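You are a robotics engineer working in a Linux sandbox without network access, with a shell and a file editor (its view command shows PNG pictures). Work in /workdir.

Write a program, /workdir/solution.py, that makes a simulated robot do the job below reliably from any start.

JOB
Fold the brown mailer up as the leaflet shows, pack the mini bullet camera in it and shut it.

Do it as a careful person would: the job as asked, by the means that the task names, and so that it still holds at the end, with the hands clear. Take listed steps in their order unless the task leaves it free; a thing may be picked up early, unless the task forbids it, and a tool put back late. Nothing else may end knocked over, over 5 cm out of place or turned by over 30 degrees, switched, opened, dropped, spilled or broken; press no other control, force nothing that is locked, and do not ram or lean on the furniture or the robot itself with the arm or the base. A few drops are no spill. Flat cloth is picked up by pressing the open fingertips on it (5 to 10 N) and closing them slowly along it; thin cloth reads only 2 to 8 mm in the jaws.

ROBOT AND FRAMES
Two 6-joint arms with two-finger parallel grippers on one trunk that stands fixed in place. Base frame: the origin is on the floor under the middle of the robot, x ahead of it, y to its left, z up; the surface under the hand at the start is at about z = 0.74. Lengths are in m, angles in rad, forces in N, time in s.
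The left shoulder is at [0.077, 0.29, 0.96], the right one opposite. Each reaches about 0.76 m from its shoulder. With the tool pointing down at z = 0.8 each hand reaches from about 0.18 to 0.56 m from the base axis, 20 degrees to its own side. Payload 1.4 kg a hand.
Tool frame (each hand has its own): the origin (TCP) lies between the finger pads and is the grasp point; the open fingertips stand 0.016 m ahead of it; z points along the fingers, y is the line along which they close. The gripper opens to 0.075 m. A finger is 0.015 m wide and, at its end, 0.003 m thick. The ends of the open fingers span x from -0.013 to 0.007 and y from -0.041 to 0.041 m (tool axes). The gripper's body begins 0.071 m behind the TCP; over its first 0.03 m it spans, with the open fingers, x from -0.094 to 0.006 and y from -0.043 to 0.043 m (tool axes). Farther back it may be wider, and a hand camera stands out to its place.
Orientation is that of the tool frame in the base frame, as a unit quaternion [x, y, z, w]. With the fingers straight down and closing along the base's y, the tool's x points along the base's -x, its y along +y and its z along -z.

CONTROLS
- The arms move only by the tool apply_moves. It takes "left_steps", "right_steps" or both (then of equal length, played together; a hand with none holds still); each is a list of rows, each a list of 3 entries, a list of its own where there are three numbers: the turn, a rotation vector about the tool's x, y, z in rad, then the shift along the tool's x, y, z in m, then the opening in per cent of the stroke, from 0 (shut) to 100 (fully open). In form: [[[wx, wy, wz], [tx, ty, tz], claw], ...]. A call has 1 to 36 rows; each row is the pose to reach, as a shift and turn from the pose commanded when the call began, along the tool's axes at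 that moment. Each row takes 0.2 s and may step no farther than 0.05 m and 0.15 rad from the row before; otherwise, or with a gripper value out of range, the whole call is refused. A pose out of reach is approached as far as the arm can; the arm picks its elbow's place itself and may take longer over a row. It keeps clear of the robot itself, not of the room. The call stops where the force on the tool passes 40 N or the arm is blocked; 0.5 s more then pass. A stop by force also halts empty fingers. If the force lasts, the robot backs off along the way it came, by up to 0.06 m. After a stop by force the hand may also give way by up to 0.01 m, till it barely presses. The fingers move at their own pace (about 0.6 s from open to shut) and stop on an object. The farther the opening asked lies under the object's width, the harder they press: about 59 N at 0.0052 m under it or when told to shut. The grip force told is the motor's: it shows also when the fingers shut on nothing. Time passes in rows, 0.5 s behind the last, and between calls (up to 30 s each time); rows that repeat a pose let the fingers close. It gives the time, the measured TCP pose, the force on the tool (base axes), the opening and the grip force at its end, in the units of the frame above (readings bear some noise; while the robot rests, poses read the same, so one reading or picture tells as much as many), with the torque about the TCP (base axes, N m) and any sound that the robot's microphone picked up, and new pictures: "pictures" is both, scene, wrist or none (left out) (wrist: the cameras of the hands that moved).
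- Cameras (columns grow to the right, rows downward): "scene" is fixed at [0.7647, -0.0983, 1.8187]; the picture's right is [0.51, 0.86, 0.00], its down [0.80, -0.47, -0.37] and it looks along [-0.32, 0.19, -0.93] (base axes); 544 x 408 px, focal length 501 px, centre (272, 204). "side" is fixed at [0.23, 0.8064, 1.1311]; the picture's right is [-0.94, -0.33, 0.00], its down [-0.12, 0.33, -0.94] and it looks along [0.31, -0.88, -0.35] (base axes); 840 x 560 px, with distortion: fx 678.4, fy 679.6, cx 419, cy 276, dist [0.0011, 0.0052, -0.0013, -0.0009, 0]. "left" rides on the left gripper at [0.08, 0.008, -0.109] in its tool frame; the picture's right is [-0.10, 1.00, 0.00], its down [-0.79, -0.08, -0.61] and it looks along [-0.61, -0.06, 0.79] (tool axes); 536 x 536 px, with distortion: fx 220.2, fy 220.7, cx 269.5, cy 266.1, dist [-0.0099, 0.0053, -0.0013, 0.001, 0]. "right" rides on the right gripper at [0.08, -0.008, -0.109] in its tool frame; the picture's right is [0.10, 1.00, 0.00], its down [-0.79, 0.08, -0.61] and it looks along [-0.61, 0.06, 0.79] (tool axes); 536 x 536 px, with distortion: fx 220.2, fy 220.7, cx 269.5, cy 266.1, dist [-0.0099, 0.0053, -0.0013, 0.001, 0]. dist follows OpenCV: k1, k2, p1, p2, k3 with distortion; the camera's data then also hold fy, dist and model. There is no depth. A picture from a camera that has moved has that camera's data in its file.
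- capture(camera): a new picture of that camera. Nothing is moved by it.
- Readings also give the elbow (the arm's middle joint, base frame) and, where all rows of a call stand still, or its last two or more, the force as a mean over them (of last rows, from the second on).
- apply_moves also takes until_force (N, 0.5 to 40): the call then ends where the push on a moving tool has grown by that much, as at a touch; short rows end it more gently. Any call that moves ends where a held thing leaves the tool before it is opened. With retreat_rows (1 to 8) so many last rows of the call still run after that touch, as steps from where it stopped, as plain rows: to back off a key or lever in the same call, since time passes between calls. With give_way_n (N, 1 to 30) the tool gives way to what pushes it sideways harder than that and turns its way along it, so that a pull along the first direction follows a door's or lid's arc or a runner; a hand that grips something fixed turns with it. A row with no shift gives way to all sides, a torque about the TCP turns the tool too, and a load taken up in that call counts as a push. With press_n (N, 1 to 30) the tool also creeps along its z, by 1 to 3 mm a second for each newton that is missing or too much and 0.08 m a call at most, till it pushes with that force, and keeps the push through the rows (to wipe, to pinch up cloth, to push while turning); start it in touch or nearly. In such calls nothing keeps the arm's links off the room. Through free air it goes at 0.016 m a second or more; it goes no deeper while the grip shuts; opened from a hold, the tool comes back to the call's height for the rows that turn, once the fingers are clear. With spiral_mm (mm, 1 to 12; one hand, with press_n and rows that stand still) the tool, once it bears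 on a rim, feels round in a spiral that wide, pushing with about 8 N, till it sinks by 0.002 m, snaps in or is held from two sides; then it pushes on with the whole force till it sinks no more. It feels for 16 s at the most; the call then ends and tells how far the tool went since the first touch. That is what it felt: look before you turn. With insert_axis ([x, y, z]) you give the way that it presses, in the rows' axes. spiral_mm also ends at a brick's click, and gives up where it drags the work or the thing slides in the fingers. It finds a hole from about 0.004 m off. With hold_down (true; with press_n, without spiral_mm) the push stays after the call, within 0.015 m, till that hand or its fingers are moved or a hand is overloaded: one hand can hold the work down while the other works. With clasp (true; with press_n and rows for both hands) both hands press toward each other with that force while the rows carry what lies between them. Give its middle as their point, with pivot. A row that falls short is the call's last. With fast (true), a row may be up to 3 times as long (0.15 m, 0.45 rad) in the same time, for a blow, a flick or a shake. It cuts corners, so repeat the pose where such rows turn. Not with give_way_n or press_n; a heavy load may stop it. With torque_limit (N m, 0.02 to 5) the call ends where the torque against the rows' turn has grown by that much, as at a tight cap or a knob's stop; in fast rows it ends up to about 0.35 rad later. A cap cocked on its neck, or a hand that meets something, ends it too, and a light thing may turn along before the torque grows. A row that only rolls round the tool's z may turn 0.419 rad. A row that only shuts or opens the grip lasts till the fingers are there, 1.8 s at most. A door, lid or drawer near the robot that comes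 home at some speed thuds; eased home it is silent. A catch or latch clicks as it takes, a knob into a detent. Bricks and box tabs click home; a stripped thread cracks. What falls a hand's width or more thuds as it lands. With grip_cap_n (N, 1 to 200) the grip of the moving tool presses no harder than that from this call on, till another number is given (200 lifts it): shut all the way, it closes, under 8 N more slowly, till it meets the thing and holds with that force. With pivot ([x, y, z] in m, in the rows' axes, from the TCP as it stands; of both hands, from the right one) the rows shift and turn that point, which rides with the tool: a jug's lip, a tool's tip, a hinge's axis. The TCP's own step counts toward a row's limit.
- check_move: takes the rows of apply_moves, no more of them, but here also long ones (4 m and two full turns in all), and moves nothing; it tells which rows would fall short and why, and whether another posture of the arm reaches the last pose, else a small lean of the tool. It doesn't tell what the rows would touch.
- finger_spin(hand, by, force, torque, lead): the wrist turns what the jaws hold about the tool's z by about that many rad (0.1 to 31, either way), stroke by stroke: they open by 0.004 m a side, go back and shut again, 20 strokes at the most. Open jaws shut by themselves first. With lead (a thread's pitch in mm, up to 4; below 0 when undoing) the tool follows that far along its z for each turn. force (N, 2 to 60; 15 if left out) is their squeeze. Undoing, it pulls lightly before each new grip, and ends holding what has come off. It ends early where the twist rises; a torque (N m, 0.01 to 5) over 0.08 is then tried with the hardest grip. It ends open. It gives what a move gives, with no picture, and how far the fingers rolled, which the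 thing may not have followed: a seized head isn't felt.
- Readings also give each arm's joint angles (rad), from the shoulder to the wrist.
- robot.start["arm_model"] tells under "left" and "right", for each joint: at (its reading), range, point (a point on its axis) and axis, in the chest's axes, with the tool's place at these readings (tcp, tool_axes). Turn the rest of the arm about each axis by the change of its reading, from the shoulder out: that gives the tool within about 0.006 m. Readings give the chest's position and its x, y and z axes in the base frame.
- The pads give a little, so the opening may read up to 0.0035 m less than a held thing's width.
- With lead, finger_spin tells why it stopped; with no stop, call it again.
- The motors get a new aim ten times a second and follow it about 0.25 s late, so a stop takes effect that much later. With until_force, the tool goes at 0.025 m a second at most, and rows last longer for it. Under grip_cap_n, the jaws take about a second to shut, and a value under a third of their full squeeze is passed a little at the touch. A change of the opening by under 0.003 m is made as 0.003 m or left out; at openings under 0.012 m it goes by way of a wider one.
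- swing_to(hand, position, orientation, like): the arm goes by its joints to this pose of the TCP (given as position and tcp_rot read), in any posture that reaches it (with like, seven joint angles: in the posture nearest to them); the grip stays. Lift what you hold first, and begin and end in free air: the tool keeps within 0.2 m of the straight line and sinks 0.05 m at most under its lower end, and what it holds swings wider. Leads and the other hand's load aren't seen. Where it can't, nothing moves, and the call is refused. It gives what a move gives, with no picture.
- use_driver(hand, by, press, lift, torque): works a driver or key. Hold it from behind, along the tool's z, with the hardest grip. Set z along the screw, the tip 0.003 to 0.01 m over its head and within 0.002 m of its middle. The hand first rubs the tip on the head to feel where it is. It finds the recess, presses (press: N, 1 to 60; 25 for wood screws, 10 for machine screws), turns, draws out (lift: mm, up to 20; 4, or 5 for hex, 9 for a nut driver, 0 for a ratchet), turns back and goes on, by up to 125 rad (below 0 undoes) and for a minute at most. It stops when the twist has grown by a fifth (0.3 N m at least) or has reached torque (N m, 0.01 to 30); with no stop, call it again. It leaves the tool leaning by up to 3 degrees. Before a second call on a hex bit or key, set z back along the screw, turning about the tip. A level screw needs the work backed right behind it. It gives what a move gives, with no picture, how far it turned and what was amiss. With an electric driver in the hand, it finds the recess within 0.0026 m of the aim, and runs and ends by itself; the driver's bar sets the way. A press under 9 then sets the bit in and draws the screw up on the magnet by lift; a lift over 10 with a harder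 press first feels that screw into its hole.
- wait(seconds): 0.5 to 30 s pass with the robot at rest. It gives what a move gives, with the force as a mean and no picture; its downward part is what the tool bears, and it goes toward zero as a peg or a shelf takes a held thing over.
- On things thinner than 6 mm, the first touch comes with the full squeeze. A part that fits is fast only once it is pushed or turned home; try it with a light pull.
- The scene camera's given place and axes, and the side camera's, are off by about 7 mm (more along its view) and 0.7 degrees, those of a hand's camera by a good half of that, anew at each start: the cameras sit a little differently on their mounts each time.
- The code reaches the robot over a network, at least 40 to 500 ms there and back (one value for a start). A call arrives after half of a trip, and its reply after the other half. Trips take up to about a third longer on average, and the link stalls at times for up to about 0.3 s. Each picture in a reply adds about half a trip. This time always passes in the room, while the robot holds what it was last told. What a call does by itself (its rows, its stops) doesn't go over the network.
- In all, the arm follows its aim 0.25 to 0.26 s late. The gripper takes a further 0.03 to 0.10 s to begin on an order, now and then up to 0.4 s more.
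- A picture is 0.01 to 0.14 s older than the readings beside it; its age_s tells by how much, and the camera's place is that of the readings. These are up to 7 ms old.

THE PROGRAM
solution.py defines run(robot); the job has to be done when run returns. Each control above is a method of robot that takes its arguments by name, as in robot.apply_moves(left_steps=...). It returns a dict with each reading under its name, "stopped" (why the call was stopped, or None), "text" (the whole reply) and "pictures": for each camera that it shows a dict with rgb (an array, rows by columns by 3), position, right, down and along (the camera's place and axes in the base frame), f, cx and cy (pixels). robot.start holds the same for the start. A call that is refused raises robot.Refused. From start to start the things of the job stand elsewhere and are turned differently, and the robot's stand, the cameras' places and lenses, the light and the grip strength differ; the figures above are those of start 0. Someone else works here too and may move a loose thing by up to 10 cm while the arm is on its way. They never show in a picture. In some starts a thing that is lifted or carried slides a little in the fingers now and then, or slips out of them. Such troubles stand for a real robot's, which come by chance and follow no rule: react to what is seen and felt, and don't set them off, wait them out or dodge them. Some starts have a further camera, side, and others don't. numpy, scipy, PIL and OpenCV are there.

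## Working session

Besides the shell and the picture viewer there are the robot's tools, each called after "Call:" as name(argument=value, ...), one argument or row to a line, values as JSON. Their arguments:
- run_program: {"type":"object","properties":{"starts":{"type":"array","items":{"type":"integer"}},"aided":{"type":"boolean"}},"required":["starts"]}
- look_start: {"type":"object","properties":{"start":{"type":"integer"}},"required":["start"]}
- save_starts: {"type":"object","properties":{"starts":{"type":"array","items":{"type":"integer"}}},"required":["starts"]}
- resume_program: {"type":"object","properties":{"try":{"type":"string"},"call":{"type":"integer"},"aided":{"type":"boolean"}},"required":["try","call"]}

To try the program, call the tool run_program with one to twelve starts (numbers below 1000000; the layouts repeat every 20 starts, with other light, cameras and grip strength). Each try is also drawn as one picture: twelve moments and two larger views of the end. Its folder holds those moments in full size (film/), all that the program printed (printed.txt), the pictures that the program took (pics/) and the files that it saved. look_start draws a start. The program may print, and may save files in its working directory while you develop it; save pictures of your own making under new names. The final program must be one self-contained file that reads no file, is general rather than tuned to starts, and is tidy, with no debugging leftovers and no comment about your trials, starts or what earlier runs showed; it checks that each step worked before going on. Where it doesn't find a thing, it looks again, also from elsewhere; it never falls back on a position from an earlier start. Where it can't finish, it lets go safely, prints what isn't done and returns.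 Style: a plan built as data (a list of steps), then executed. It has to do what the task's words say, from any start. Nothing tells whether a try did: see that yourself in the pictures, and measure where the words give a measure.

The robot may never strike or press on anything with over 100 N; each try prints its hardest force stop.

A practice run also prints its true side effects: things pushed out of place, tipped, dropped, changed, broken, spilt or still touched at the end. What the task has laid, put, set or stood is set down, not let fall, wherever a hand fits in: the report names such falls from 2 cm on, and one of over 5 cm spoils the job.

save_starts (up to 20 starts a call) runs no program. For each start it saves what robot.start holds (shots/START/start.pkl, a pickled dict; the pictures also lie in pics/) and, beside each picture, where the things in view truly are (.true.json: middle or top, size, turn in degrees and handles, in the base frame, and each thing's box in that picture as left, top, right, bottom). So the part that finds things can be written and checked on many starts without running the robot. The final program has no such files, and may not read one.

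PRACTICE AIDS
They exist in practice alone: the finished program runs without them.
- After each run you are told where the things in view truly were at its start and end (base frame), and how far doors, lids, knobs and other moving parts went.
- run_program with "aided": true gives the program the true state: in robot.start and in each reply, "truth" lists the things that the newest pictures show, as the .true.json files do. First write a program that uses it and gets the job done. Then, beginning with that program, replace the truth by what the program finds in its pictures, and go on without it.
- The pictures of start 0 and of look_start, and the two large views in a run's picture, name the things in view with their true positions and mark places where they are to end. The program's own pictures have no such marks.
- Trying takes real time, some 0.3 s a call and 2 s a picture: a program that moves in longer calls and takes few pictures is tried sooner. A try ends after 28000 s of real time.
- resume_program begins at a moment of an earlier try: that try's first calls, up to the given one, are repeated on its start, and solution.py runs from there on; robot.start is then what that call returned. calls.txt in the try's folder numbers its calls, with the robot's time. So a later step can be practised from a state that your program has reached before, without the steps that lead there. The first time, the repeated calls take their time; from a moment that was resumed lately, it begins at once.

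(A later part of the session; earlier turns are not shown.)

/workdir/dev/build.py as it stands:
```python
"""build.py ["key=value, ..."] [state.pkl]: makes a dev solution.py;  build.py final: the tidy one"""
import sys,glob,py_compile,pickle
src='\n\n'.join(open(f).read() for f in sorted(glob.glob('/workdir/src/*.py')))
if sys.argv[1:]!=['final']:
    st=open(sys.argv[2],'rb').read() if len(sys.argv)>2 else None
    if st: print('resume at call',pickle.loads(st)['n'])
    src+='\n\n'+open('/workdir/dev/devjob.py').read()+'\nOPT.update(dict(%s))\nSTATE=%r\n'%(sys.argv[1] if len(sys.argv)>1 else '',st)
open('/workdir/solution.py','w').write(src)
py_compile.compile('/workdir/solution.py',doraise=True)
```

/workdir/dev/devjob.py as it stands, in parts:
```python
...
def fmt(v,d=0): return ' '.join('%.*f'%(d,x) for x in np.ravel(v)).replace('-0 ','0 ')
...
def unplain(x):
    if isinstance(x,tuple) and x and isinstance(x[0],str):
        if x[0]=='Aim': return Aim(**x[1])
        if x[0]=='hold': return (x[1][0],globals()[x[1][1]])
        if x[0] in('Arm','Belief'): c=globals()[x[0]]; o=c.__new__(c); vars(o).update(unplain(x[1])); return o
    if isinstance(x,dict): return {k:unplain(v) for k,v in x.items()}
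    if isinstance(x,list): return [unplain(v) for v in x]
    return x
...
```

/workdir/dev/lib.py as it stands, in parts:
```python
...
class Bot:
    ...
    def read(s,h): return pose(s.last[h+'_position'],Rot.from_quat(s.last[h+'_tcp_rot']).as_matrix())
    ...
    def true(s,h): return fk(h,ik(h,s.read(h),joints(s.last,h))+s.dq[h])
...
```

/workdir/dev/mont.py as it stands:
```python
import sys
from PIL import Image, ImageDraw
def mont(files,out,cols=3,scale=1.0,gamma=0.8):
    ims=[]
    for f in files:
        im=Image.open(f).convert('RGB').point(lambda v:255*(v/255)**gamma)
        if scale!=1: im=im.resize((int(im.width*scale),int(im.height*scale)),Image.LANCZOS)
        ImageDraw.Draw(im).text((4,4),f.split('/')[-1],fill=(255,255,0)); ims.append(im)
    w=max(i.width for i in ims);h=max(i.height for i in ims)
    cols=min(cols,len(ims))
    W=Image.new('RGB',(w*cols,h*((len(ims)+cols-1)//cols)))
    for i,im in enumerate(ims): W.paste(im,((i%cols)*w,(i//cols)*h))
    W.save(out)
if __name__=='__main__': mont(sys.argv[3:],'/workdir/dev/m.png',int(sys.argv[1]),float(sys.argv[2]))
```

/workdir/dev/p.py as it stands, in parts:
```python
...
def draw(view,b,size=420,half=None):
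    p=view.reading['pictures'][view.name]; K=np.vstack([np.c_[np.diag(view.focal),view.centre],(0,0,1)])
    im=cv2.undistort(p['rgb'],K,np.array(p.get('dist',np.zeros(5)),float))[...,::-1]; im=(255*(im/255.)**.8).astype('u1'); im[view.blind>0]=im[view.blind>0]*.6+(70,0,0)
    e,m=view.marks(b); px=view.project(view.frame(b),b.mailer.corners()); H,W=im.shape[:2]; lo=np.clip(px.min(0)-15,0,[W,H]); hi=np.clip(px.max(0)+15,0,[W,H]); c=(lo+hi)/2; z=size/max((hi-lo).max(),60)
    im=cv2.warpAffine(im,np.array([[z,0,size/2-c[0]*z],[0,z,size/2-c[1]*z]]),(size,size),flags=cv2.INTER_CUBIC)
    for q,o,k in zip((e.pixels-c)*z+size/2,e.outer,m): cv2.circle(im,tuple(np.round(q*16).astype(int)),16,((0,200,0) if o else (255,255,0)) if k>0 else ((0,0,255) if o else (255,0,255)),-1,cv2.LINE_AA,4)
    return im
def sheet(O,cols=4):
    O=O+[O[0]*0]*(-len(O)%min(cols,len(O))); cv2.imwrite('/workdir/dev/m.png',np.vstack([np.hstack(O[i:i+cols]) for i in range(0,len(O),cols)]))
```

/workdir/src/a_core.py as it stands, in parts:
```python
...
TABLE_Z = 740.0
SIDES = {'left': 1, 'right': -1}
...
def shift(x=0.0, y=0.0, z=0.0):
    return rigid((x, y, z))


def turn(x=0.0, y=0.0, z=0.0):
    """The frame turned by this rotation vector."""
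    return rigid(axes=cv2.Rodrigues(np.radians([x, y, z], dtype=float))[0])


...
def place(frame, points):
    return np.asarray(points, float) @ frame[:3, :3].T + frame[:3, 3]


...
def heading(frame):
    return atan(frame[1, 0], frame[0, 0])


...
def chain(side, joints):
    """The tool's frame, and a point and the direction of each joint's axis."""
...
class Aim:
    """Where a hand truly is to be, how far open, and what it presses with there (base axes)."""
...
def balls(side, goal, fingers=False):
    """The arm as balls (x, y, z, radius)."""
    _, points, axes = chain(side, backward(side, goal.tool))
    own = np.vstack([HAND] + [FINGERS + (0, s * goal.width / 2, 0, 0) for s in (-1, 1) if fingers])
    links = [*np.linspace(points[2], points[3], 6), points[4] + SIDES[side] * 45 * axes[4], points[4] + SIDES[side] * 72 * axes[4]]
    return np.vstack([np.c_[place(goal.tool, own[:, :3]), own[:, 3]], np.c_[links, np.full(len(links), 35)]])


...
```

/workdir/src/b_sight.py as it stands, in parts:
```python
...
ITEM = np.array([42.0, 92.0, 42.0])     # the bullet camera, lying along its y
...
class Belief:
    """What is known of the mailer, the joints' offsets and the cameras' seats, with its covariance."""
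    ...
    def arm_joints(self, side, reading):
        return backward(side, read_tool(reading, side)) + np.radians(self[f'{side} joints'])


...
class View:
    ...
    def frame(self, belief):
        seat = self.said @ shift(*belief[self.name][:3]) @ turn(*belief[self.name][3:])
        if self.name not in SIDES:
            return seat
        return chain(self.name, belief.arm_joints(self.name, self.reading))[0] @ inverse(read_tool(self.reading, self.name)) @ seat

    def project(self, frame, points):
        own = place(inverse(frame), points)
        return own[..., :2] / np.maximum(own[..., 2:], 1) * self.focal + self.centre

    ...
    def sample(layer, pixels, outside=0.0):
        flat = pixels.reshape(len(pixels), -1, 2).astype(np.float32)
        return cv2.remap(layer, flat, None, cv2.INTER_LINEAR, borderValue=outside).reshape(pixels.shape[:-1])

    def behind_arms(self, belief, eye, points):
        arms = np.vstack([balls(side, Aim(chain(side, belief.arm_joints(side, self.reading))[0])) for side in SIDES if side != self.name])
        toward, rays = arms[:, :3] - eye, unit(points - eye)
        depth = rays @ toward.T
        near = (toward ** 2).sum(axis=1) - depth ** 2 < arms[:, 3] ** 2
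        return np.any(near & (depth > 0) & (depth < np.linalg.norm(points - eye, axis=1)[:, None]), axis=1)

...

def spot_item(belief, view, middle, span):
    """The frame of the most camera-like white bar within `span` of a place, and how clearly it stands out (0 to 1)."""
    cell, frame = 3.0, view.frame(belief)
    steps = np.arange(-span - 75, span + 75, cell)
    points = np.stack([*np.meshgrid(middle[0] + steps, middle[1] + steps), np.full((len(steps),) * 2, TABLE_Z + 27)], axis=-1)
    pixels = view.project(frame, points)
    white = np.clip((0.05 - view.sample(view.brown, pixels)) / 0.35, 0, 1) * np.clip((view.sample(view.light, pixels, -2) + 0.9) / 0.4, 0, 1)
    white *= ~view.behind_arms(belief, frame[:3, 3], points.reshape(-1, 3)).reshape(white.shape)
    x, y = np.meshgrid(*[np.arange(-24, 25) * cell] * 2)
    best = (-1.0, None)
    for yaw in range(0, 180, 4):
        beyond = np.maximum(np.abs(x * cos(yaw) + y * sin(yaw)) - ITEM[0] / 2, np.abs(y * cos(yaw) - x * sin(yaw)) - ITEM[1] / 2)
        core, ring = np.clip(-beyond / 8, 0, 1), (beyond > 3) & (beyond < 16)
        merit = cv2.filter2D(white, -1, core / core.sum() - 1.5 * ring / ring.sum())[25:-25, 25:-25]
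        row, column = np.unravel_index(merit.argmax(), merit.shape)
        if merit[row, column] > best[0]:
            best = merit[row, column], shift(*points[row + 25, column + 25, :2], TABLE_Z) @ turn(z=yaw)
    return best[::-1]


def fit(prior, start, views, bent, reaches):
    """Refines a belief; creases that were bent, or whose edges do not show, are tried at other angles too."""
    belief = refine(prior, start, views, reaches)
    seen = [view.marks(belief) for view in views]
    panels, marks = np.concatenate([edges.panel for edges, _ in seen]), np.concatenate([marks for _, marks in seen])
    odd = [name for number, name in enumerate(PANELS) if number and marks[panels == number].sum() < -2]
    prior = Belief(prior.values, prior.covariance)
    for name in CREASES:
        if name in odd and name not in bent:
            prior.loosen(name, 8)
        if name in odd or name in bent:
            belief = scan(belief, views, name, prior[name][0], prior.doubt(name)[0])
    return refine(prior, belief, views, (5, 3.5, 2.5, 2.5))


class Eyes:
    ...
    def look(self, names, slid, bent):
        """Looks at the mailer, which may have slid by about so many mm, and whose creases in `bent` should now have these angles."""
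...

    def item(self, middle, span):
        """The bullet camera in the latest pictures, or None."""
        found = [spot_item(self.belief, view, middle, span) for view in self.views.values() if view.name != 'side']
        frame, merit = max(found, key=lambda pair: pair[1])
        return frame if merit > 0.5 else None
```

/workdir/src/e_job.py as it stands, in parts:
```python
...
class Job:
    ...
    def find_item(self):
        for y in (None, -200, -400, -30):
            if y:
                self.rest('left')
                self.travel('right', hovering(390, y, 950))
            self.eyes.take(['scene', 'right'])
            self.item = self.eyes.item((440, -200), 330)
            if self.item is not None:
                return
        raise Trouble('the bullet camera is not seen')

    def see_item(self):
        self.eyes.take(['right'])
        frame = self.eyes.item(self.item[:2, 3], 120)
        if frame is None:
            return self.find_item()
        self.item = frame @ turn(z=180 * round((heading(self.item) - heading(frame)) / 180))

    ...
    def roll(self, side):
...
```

```bash
cd /workdir; cat runs/056_start0/dev.txt; ls runs/056_start0/pics | head -70 | tr '\n' ' '
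```

```text
S0 #0 find the blank and the bullet camera
  I0 item 545 -233 144 true 537 -235 761 145
S1 #13 set the bullet camera aside
  I1 item None true 537 -235 761 145
  I2 item None true 537 -235 761 145
  I3 item 557 -233 144 true 537 -235 761 145
  I4 item None true 537 -235 761 145
  I5 item None true 537 -235 761 145
  I6 item 560 -233 144 true 537 -235 761 145
  I7 item None true 537 -235 761 145
  I8 item None true 537 -235 761 145
  I9 item 560 -233 144 true 537 -235 761 145
  I10 item None true 537 -235 761 145
  I11 item None true 537 -235 761 145
  I12 item 557 -233 144 true 537 -235 761 145
   TROUBLE #46 Trouble('things keep moving')
  L13 #52 sslr q0.98 0s |  @401 100 10 | d 8 0 -0  
  I14 item None true 537 -235 761 145
  I15 item None true 537 -235 761 145
  I16 item 554 -230 144 true 537 -235 761 145
  I17 item None true 537 -235 761 145
  I18 item None true 537 -235 761 145
  I19 item 554 -230 144 true 537 -235 761 145
  I20 item None true 537 -235 761 145
  I21 item None true 537 -235 761 145
  I22 item 554 -230 144 true 537 -235 761 145
  I23 item None true 537 -235 761 145
  I24 item 656 -2 72 true 537 -235 761 145
   TROUBLE #81 Trouble('things keep moving')
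  L25 #87 sslr q0.97 0s |  @401 100 10 | d 9 0 -0  
   TROUBLE #87 Trouble('the right arm cannot get there')
  L26 #91 sslr q0.98 0s |  @401 100 10 | d 9 0 -0  
END ['set the bullet camera aside']
000_left.json 000_left.png 000_right.json 000_right.png 000_scene.json 000_scene.png 000_side.json 000_side.png 005_scene.json 005_scene.png 008_left.json 008_left.png 012_right.json 012_right.png 013_side.json 013_side.png 014_scene.json 014_scene.png 015_right.json 015_right.png 020_right.json 020_right.png 021_scene.json 021_scene.png 022_right.json 022_right.png 024_scene.json 024_scene.png 025_right.json 025_right.png 028_right.json 028_right.png 029_scene.json 029_scene.png 030_right.json 030_right.png 033_scene.json 033_scene.png 034_right.json 034_right.png 036_right.json 036_right.png 037_scene.json 037_scene.png 038_right.json 038_right.png 041_scene.json 041_scene.png 042_right.json 042_right.png 044_right.json 044_right.png 045_scene.json 045_scene.png 046_right.json 046_right.png 048_scene.json 048_scene.png 049_right.json 049_right.png 052_scene.json 052_scene.png 053_side.json 053_side.png 054_left.json 054_left.png 055_right.json 055_right.png 057_right.json 057_right.png 
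```

```bash
cd /workdir && cat >> dev/p.py <<'E'
def load(run):
    d=glob.glob(f'/workdir/runs/{run}_*')[0] if '/' not in str(run) else run
    L=pickle.load(open(d+'/log.pkl','rb')); L['dir']=d
    caps=[c for c in L['calls'] if c['k']=='capture']; F=sorted(f for f in glob.glob(d+'/pics/*.png') if not os.path.basename(f).startswith('000_'))
    F.sort(key=lambda f:int(os.path.basename(f).split('_')[0]))
    L['file']={c['o']['shot']:f for c,f in zip(caps,F[len(F)-len(caps):])}
    return L
def views_of(L,i):
    O=[]
    for n,r in L['looks'][i]['readings'].items():
        f=L['file'][r['shot']]; assert f.endswith(n+'.png'),(f,n)
        O.append(View(n,{**r,'pictures':{n:{**r['pictures'][n],'rgb':cv2.imread(f)[...,::-1].copy()}}}))
    return O
E
python3 dev/mont.py 4 0.7 runs/056_start0/pics/{012,015,020,022}_right.png
```

```text
(no output)
```

View /workdir/dev/m.png

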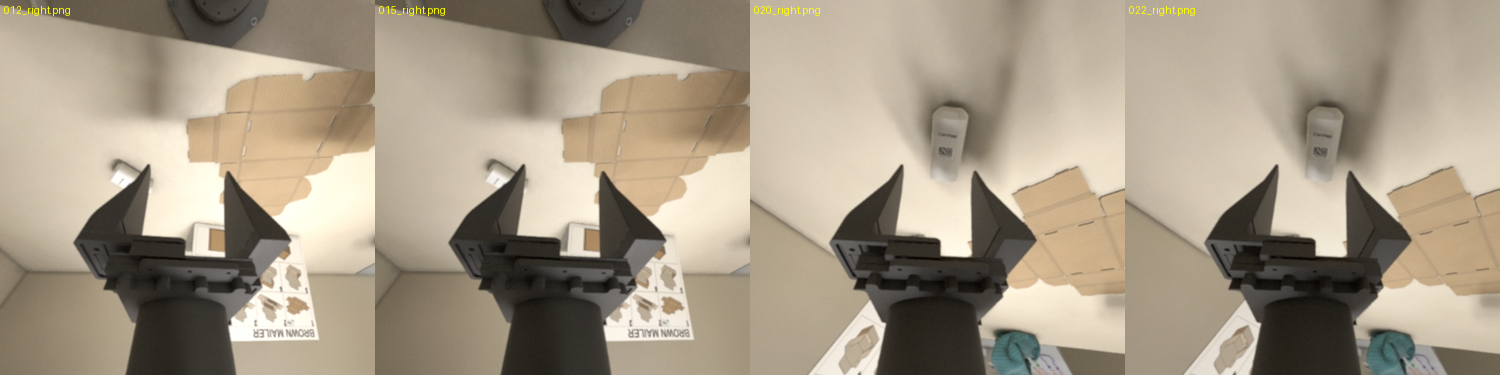

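```bash
cd /workdir && cat > /tmp/a.py <<'E'
exec(open('/workdir/dev/p.py').read())
L=load('056'); O=[]
for i in (1,3,24):
    b=unplain(L['looks'][i]['after'])
    for v in views_of(L,i):
        if v.name=='scene' and i!=3: continue
        F,m=spot_item(b,v,(537,-235),120); print(i,v.name,F[:2,3],heading(F),m)
        c=v.project(v.frame(b),np.array([537,-235,761.])); z=3 if v.name=='right' else 8
        M=np.array([[z,0,180-c[0]*z],[0,z,180-c[1]*z]])
        rgb=v.reading['pictures'][v.name]['rgb'][...,::-1]
        O+=[cv2.warpAffine(x,M,(360,360),flags=cv2.INTER_CUBIC) for x in (rgb,cv2.cvtColor(np.clip(128+v.brown*150,0,255).astype('u1'),8),cv2.cvtColor(np.clip(230+v.light*150,0,255).astype('u1'),8))]
sheet(O[:9],3)
E
python3 /tmp/a.py
```

```text
1 right [ 552. -223.] 140.0 0.23111707
3 scene [ 546. -235.] 144.0 0.80151725
3 right [ 558. -232.] 144.0 0.96019804
24 right [ 501. -118.] 168.0 0.24627964
```

View /workdir/dev/m.png

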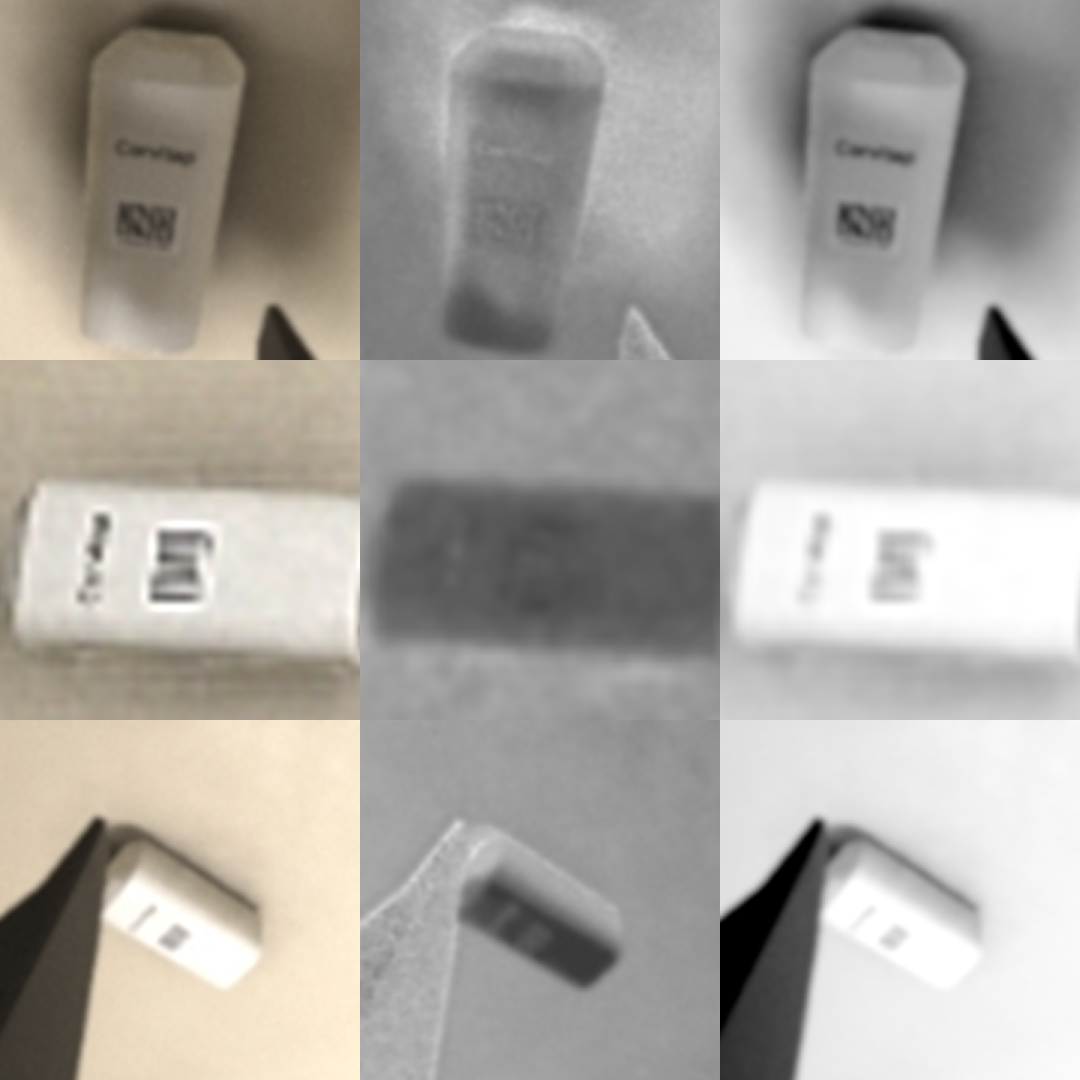

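```bash
cd /workdir && python3 - <<'E'
p='src/b_sight.py'; s=open(p).read()
a=s.index('def spot_item'); b=s.index('def fit(')
s=s[:a]+'''def spot_item(belief, view, middle, span):
    """The likeliest frame for the bullet camera within `span` of a place, and how clearly it stands out (0 to 1).

    Its white top is less brown than what lies beside it, all the way round.
    """
    cell, frame = 3, view.frame(belief)
    steps = np.arange(-span - 66, span + 67, cell)
    grid = np.stack([*np.meshgrid(steps, steps), np.zeros((len(steps),) * 2)], axis=-1)
    best = (-1.0, None)
    for yaw in range(0, 180, 4):
        points = place(shift(*middle, TABLE_Z + ITEM[2] - 4) @ turn(z=yaw), grid)
        brown = np.clip(view.sample(view.brown, view.project(frame, points)), -0.6, 0.7)

        def patches(size, centres):
            return np.array([np.roll(cv2.blur(brown, size), (-y // cell, -x // cell), (0, 1)) for x, y in centres])

        inside = np.vstack([patches((3, 13), product((-12, 12), (-21, 21))), patches((9, 3), [(0, -39), (0, 39)])])
        outside = np.vstack([patches((3, 13), product((-24, 24), (-21, 21))), patches((9, 3), [(0, -54), (0, 54)])])
        rise = outside - inside
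        marks = rise / (np.abs(rise) + 0.12)
        merit = (marks.mean(axis=0) + marks.min(axis=0)) / 2 - np.maximum(inside.mean(axis=0), 0) - inside.std(axis=0)
        merit[(np.linalg.norm(grid, axis=2) > span) | (points[..., 0] > 640)] = -1
        cell_at = np.unravel_index(merit.argmax(), merit.shape)
        if merit[cell_at] > best[0]:
            best = merit[cell_at], shift(*points[cell_at][:2], TABLE_Z) @ turn(z=yaw)
    return best[::-1]


'''+s[b:]
open(p,'w').write(s)
E
cat > /tmp/a.py <<'E'
exec(open('/workdir/dev/p.py').read())
L=load('056'); O=[]
for i in (0,1,2,3,4,14,16,24):
    b=unplain(L['looks'][i]['after'])
    for v in views_of(L,i):
        t=time.time(); F,m=spot_item(b,v,(440,-200),330); print(i,v.name,fmt(F[:2,3]),round(heading(F)),'%.2f'%m,'%.1fs'%(time.time()-t))
for n in range(20):
    st=pickle.load(open(f'/workdir/shots/{n}/start.pkl','rb')); th=json.load(open(f'/workdir/shots/{n}/pics/000_scene.true.json'))['things']; it=[t for t in th if 'camera' in t['name']]
    o=''
    for c in ('scene','right'):
        F,m=spot_item(Belief(),View(c,st),(440,-200),330); o+=' | %s d %s yaw %.0f m %.2f'%(c,fmt(F[:2,3]-np.multiply(it[0]['centre'][:2],1e3)),(heading(F)-it[0]['yaw']+90)%180-90,m)
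    print(n,o)
E
python3 /tmp/a.py
```

```text
0 scene 547 -232 148 0.74 0.4s
0 right 265 -81 24 0.32 0.4s
1 right 532 8 144 0.63 0.4s
2 scene 546 -254 104 0.52 0.4s
2 right 533 10 144 0.65 0.4s
3 scene 547 -232 148 0.74 0.4s
3 right 549 -229 148 0.75 0.4s
4 right 546 12 144 0.63 0.4s
14 right 544 10 144 0.64 0.4s
16 scene 549 -234 144 0.74 0.4s
16 right 545 -228 144 0.75 0.4s
24 scene 558 -251 104 0.61 0.4s
24 right 540 9 144 0.63 0.4s
0  | scene d 10 7 yaw 3 m 0.75 | right d -14 -25 yaw -1 m 0.67
1  | scene d -7 -20 yaw 1 m 0.74 | right d -5 16 yaw 1 m 0.74
2  | scene d -4 9 yaw 1 m 0.75 | right d -6 11 yaw 1 m 0.74
3  | scene d 3 3 yaw -1 m 0.73 | right d -39 -4 yaw 7 m 0.74
4  | scene d 9 6 yaw 0 m 0.71 | right d -18 -18 yaw 0 m 0.74
5  | scene d -116 -37 yaw -20 m 0.70 | right d 1 5 yaw 8 m 0.44
6  | scene d -2 10 yaw -1 m 0.73 | right d -22 29 yaw 3 m 0.78
7  | scene d -1 2 yaw -2 m 0.73 | right d -4 -2 yaw 2 m 0.73
8  | scene d 5 4 yaw -1 m 0.75 | right d 89 155 yaw 23 m 0.57
9  | scene d -320 236 yaw -37 m 0.55 | right d -6 -6 yaw -1 m 0.73
10  | scene d 7 14 yaw 3 m 0.73 | right d 26 1 yaw 3 m 0.73
11  | scene d -10 -10 yaw 1 m 0.75 | right d -22 -31 yaw 5 m 0.71
12  | scene d 2 -10 yaw -1 m 0.79 | right d 11 21 yaw -5 m 0.75
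13  | scene d -6 -10 yaw 2 m 0.72 | right d 24 24 yaw 2 m 0.74
14  | scene d 8 -2 yaw -3 m 0.73 | right d -361 -135 yaw 33 m 0.41
15  | scene d -8 -7 yaw 1 m 0.71 | right d 1 -22 yaw 1 m 0.70
16  | scene d -3 -19 yaw 1 m 0.72 | right d 5 -10 yaw 1 m 0.76
17  | scene d -5 7 yaw -2 m 0.75 | right d -1 278 yaw -90 m 0.38
18  | scene d 27 146 yaw -47 m 0.48 | right d -6 1 yaw 5 m 0.68
19  | scene d 5 4 yaw -1 m 0.75 | right d -12 -21 yaw 3 m 0.73
```

```bash
cd /workdir && python3 - <<'E'
p='src/b_sight.py'; s=open(p).read()
a=s.index('def spot_item'); b=s.index('def fit(')
s=s[:a]+'''def spot_item(belief, view, middle, span):
    """The likeliest frame for the bullet camera within `span` of a place, and how clearly it stands out (about 1 in full light).

    Its white top is less brown than what lies beside it, all the way round.
    """
    cell, frame = 3, view.frame(belief)
    steps = np.arange(-span - 66, span + 67, cell)
    grid = np.stack([*np.meshgrid(steps, steps), np.zeros((len(steps),) * 2)], axis=-1)
    layer = np.clip(view.brown, np.interp(cv2.blur(view.light, (5, 5)), (-1.3, -0.8), (0.1, -0.6)), 0.7).astype(np.float32)
    best = (-1.0, None)
    for yaw in range(0, 180, 4):
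        points = place(shift(*middle, TABLE_Z + ITEM[2] - 4) @ turn(z=yaw), grid)
        brown = view.sample(layer, view.project(frame, points))

        def patches(size, centres):
            return np.array([np.roll(cv2.blur(brown, size), (-y // cell, -x // cell), (0, 1)) for x, y in centres])

        inside = np.vstack([patches((3, 13), product((-12, 12), (-21, 21))), patches((9, 3), [(0, -39), (0, 39)])])
        outside = np.vstack([patches((3, 13), product((-24, 24), (-21, 21))), patches((9, 3), [(0, -54), (0, 54)])])
        marks = (outside - inside) / (np.abs(outside - inside) + 0.12)
        merit = (marks.mean(axis=0) + marks.min(axis=0) - inside.mean(axis=0)) / 2 - inside.std(axis=0)
        merit[(np.linalg.norm(grid, axis=2) > span) | (points[..., 0] > 640)] = -1
        peak = np.unravel_index(merit.argmax(), merit.shape)
        if merit[peak] > best[0] and not view.behind_arms(belief, frame[:3, 3], points[peak][None])[0]:
            best = merit[peak], shift(*points[peak][:2], TABLE_Z) @ turn(z=yaw)
    return best[::-1]


'''+s[b:]
open(p,'w').write(s)
E
sed -i "s/F,m=spot_item(b,v,(440,-200),330); print/F,m=spot_item(b,v,*(((540,-230),45) if i in(1,2,4,14,24) else ((440,-200),330))); F=np.eye(4) if F is None else F; print/" /tmp/a.py; sed -i "s/(440,-200),330); o+=/(440,-200),330); F=np.eye(4) if F is None else F; o+=/" /tmp/a.py;  python3 /tmp/a.py
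```

```text
0 scene 547 -232 148 0.84 0.3s
0 right 522 -242 44 0.30 0.3s
1 right 548 -229 144 0.57 0.0s
2 scene 0 0 0 -1.00 0.1s
2 right 548 -229 144 0.57 0.0s
3 scene 547 -232 148 0.85 0.3s
3 right 549 -229 148 0.93 0.3s
4 right 546 -227 144 0.51 0.0s
14 right 544 -225 144 0.53 0.0s
16 scene 549 -234 144 0.86 0.3s
16 right 545 -228 144 0.91 0.3s
24 scene 0 0 0 -1.00 0.1s
24 right 546 -227 144 0.50 0.0s
0  | scene d 10 7 yaw 3 m 0.90 | right d -14 -25 yaw -1 m 0.83
1  | scene d -7 -20 yaw 1 m 0.82 | right d -5 16 yaw 1 m 0.90
2  | scene d -4 9 yaw 1 m 0.87 | right d -6 11 yaw 1 m 0.98
3  | scene d 3 3 yaw -1 m 0.90 | right d -39 -4 yaw 7 m 0.94
4  | scene d 9 3 yaw 0 m 0.82 | right d -18 -18 yaw 0 m 0.89
5  | scene d -113 -37 yaw -20 m 0.87 | right d -2 5 yaw 0 m 0.51
6  | scene d -2 10 yaw -1 m 0.86 | right d -22 29 yaw 3 m 1.07
7  | scene d -1 2 yaw -2 m 0.85 | right d -3 -5 yaw 2 m 0.86
8  | scene d 5 4 yaw -1 m 0.87 | right d 89 155 yaw 23 m 0.59
9  | scene d -322 239 yaw -33 m 0.65 | right d -6 -6 yaw -1 m 0.92
10  | scene d 7 14 yaw 3 m 0.85 | right d 26 1 yaw 3 m 0.99
11  | scene d -10 -10 yaw 1 m 0.86 | right d -22 -31 yaw 5 m 0.91
12  | scene d 2 -10 yaw -1 m 1.00 | right d 11 21 yaw -5 m 1.04
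13  | scene d -6 -10 yaw 2 m 0.83 | right d 24 24 yaw 2 m 0.95
14  | scene d 8 -2 yaw -3 m 0.83 | right d -361 -135 yaw 33 m 0.47
15  | scene d -8 -7 yaw 1 m 0.82 | right d 1 -22 yaw 1 m 0.82
16  | scene d -3 -19 yaw 1 m 0.82 | right d 5 -10 yaw 1 m 0.97
17  | scene d -5 7 yaw -2 m 0.86 | right d -1 278 yaw -90 m 0.48
18  | scene d -376 156 yaw -3 m -1.00 | right d -6 1 yaw 5 m 0.81
19  | scene d 5 4 yaw -1 m 0.87 | right d -12 -21 yaw 3 m 0.84
```

```bash
cd /workdir && python3 dev/mont.py 3 1 shots/{5,9,18}/pics/000_scene.png
```

```text
(no output)
```

View /workdir/dev/m.png

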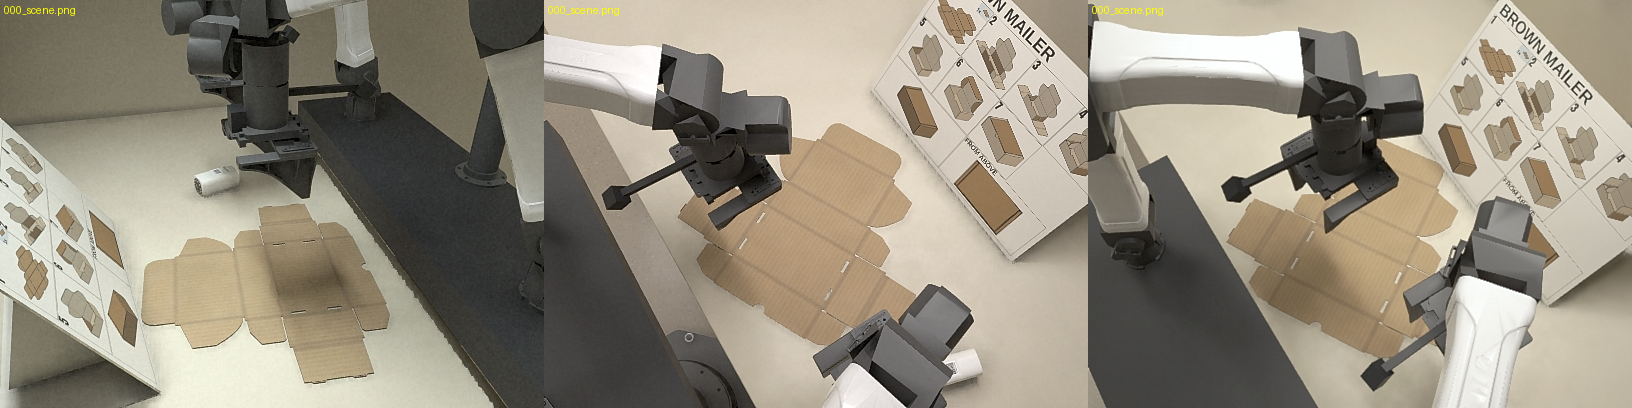

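```bash
cd /workdir && python3 - <<'E'
p='src/b_sight.py'; s=open(p).read()
s=s.replace("""        arms = np.vstack([balls(side, Aim(chain(side, belief.arm_joints(side, self.reading))[0])) for side in SIDES if side != self.name])
""","""        hands = {side: Aim(chain(side, belief.arm_joints(side, self.reading))[0], self.reading[f'{side}_width'] * 1000) for side in SIDES}
        arms = np.vstack([balls(side, hand, True) for side, hand in hands.items() if side != self.name])
""")
s=s.replace("""    def item(self, middle, span):""","""    def item(self, middle, span, least):""").replace("return frame if merit > 0.5 else None","return frame if merit > least else None")
open(p,'w').write(s)
p='src/e_job.py'; s=open(p).read()
s=s.replace("self.eyes.item((440, -200), 330)","self.eyes.item((440, -200), 330, 0.72)").replace("self.eyes.item(self.item[:2, 3], 120)","self.eyes.item(self.item[:2, 3], 42, 0.33)")
open(p,'w').write(s)
E
python3 /tmp/a.py | grep -E '^(5|9|18) '; python3 dev/build.py "oracle=True"
```

```text
5  | scene d -113 -37 yaw -20 m 0.87 | right d -2 5 yaw 0 m 0.51
9  | scene d -322 239 yaw -33 m 0.65 | right d -6 -6 yaw -1 m 0.92
18  | scene d -376 156 yaw -3 m -1.00 | right d -6 1 yaw 5 m 0.81
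```

Call:
run_program(
  starts=[0],
  aided=true,
)

```text
start 0: the program ran to its end; ended at 388 s after 285 calls; force stops 0; side effects: none; picture: runs/057_start0/film.png
truly, at the start (base frame, m): brown mailer middle [0.401, 0.1, 0.741], turned -80.0 degrees; mini bullet camera middle [0.537, -0.235, 0.761], turned 145.0 degrees; brown mailer inside top [0.405, 0.101, 0.743], turned -80.0 degrees; brown mailer front wall middle [0.319, 0.086, 0.741], turned to 0.0 degrees (shut 90.0, open 0.0); brown mailer left front ear middle [0.301, 0.199, 0.741], turned to -0.0 degrees (shut 90.0, open 0.0); brown mailer left outer wall middle [0.38, 0.221, 0.741], turned to -0.0 degrees (shut 90.0, open 0.0); brown mailer right front ear middle [0.339, -0.025, 0.741], turned to -0.0 degrees (shut 90.0, open 0.0); brown mailer left wall top middle [0.375, 0.253, 0.741], turned to 0.0 degrees (shut 90.0, open 0.0); brown mailer back wall middle [0.483, 0.114, 0.741], turned to -0.0 degrees (shut 90.0, open 0.0); brown mailer left inner wall middle [0.369, 0.284, 0.741], turned to 0.0 degrees (shut 90.0, open 0.0); brown mailer right outer wall middle [0.421, -0.02, 0.741], turned to -0.0 degrees (shut 90.0, open 0.0); brown mailer left back ear middle [0.462, 0.226, 0.741], turned to 0.0 degrees (shut 90.0, open 0.0); brown mailer right wall top middle [0.427, -0.052, 0.741], turned to 0.0 degrees (shut 90.0, open 0.0); brown mailer right back ear middle [0.5, 0.002, 0.741], turned to 0.0 degrees (shut 90.0, open 0.0); brown mailer right inner wall middle [0.432, -0.084, 0.741], turned to 0.0 degrees (shut 90.0, open 0.0); brown mailer lid middle [0.563, 0.128, 0.741], turned to -0.0 degrees (shut 90.0, open 0.0)
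truly, at the end (base frame, m): brown mailer middle [0.436, 0.01, 0.741], turned -122.0 degrees; mini bullet camera middle [0.409, -0.417, 0.761], turned 0.0 degrees; brown mailer inside top [0.439, 0.008, 0.743], turned -122.0 degrees; brown mailer right lid wing middle [0.475, -0.135, 0.838], turned to 0.2 degrees (shut 90.0, open 0.0); brown mailer right inner wall middle [0.338, -0.149, 0.742], turned to 0.0 degrees (shut 90.0, open 0.0); brown mailer left front ear middle [0.427, 0.149, 0.749], turned to 1.1 degrees (shut 90.0, open 0.0); brown mailer right back ear middle [0.434, -0.122, 0.765], turned to -0.1 degrees (shut 90.0, open 0.0); brown mailer right wall top middle [0.354, -0.122, 0.742], turned to -0.0 degrees (shut 90.0, open 0.0); brown mailer right outer wall middle [0.372, -0.094, 0.742], turned to 0.0 degrees (shut 90.0, open 0.0); brown mailer left inner wall middle [0.534, 0.169, 0.742], turned to -0.1 degrees (shut 90.0, open 0.0); brown mailer left wall top middle [0.517, 0.142, 0.742], turned to 0.7 degrees (shut 90.0, open 0.0); brown mailer left outer wall middle [0.5, 0.114, 0.742], turned to 0.1 degrees (shut 90.0, open 0.0); brown mailer front wall middle [0.366, 0.053, 0.749], turned to 15.6 degrees (shut 90.0, open 0.0); brown mailer right front ear middle [0.308, -0.044, 0.749], turned to 0.2 degrees (shut 90.0, open 0.0); brown mailer tuck flap middle [0.563, -0.068, 0.904], turned to 0.0 degrees (shut 90.0, open 0.0); brown mailer lid middle [0.529, -0.047, 0.837], turned to -0.8 degrees (shut 90.0, open 0.0)
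truly, parts that move: brown mailer front wall turns from 90 (shut) to 0 (open) degrees: 0 at the start, 0 to 37.6 on the way, 15.6 at the end; brown mailer left front ear turns from 90 (shut) to 0 (open) degrees: -0 at the start, -0 to 2.5 on the way, 1.1 at the end; brown mailer left outer wall turns from 90 (shut) to 0 (open) degrees: -0 at the start, -1.9 to 2.7 on the way, 0.1 at the end; brown mailer right front ear turns from 90 (shut) to 0 (open) degrees: -0 at the start, -0 to 0.3 on the way, 0.2 at the end; brown mailer left wall top turns from 90 (shut) to 0 (open) degrees: 0 at the start, -0.2 to 1.6 on the way, 0.7 at the end; brown mailer back wall turns from 90 (shut) to 0 (open) degrees: -0 at the start, -0 to 129.3 on the way, 60.2 at the end; brown mailer left inner wall turns from 90 (shut) to 0 (open) degrees: 0 at the start, -0.1 to 0 on the way, -0.1 at the end; brown mailer right outer wall turns from 90 (shut) to 0 (open) degrees: -0 at the start, -0 to 0.5 on the way, 0 at the end
left ['raise the front wall']
```

```bash
cd /workdir; cat runs/057_start0/dev.txt
```

```text
S0 #0 find the blank and the bullet camera
  I0 item 546 -233 144 true 537 -235 761 145
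S1 #12 set the bullet camera aside
  I1 item 548 -230 144 true 537 -235 761 145
  I2 item 414 -420 0 true 409 -417 761 0
S2 #26 lift the left back ear
  L3 #33 ssl q0.96 0s |  @401 100 10 | d 8 0 -0  
  L4 #46 sslr q0.97 1s |  @400 106 10 | d 10 -1 0  
  L5 #50 ssl q0.96 0s |  @400 106 10 | d 10 -1 -0  
  L6 #63 sslr q0.97 1s |  @400 111 10 | d 9 0 0  
  L7 #67 ssl q0.96 0s |  @400 111 10 | d 9 0 0  
  L8 #79 sslr q0.97 1s | lbe=15 @399 112 10 | d 10 0 0  
S3 #79 draw the blank within reach of both hands
  L9 #84 ssl q0.97 0s |  @399 112 10 | d 9 1 0  
  L10 #93 sslr q0.93 1s | lbe=33 @379 64 43 | d 10 -1 1  
S2 #93 lift the left back ear
S3 #93 draw the blank within reach of both hands
  L11 #97 ssl q0.94 0s |  @379 64 43 | d 10 0 1  
  L12 #106 sslr q0.93 1s | lbe=44 @362 67 43 | d 10 0 -0  
S4 #106 raise the back wall
  L13 #110 ssl q0.93 0s |  @362 67 43 | d 11 0 -0  
  L14 #117 ssr q0.89 1s | bw=32 lbe=69 @334 29 2 | d 11 -1 0  
  L15 #121 ssr q0.89 0s |  @334 28 2 | d 9 -1 0  
  L16 #138 sslr q0.95 1s | lbe=24 llw=-5 @403 20 -12 | d 9 -1 0  
S5 #138 lift the front wall
  L17 #143 ssl q0.97 0s | bw=67 @403 20 -12 | d 8 0 0  
  L18 #156 sslr q0.98 1s | fw=9 bw=64 @402 20 -12 | d 8 -1 0  
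  L19 #160 ssl q0.97 0s |  @402 20 -12 | d 8 -1 0  
  L20 #172 sslr q0.97 1s |  @402 19 -12 | d 8 0 0  
  L21 #176 ssl q0.97 0s |  @402 19 -12 | d 8 0 0  
  L22 #188 sslr q0.97 1s | bw=61 @401 18 -11 | d 8 0 -0  
  L23 #192 ssl q0.97 0s |  @401 18 -11 | d 8 0 -0  
  L24 #204 sslr q0.97 1s |  @399 18 -10 | d 8 -1 -0  
  L25 #208 ssl q0.97 0s |  @399 18 -10 | d 8 -1 -0  
  L26 #220 sslr q0.96 1s | fw=12 @401 17 -10 | d 8 -1 -0  
S6 #220 raise the front wall
  L27 #227 ssr q0.94 0s |  @401 17 -10 | d 8 -1 -0  
  L28 #235 ssl q0.97 0s |  @401 17 -10 | d 8 -1 -1  
  L29 #239 ssl q0.93 0s |  @401 17 -10 | d 8 -1 -0  
  L30 #250 sslr q0.89 6s |  @413 16 -17 | d 8 -1 -0  
S5 #250 lift the front wall
S6 #250 raise the front wall
  L31 #255 ssl q0.94 0s |  @413 16 -17 | d 8 -1 -0  
  L32 #266 sslr q0.91 2s |  @426 14 -24 | d 7 -1 -1  
S5 #266 lift the front wall
S6 #266 raise the front wall
  L33 #270 ssl q0.94 0s |  @426 14 -24 | d 7 -1 -1  
  L34 #281 sslr q0.90 2s | fw=16 @437 9 -31 | d 8 0 -1  
S5 #281 lift the front wall
S6 #281 raise the front wall
END ['raise the front wall']
```

```bash
cd /workdir && cat > dev/show.py <<'E'
"""show.py run look... : the pictures of these looks with the fitted edges"""
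exec(open('/workdir/dev/p.py').read())
L=load(sys.argv[1]); O=[]
for i in sys.argv[2:]:
    b=unplain(L['looks'][int(i)]['after'])
    for v in views_of(L,int(i)): im=draw(v,b,380); cv2.putText(im,'L%s %s'%(i,v.name),(3,12),0,.4,(0,255,255)); O.append(im)
sheet(O,4)
E
python3 dev/show.py 057 29 30
```

```text
(no output)
```

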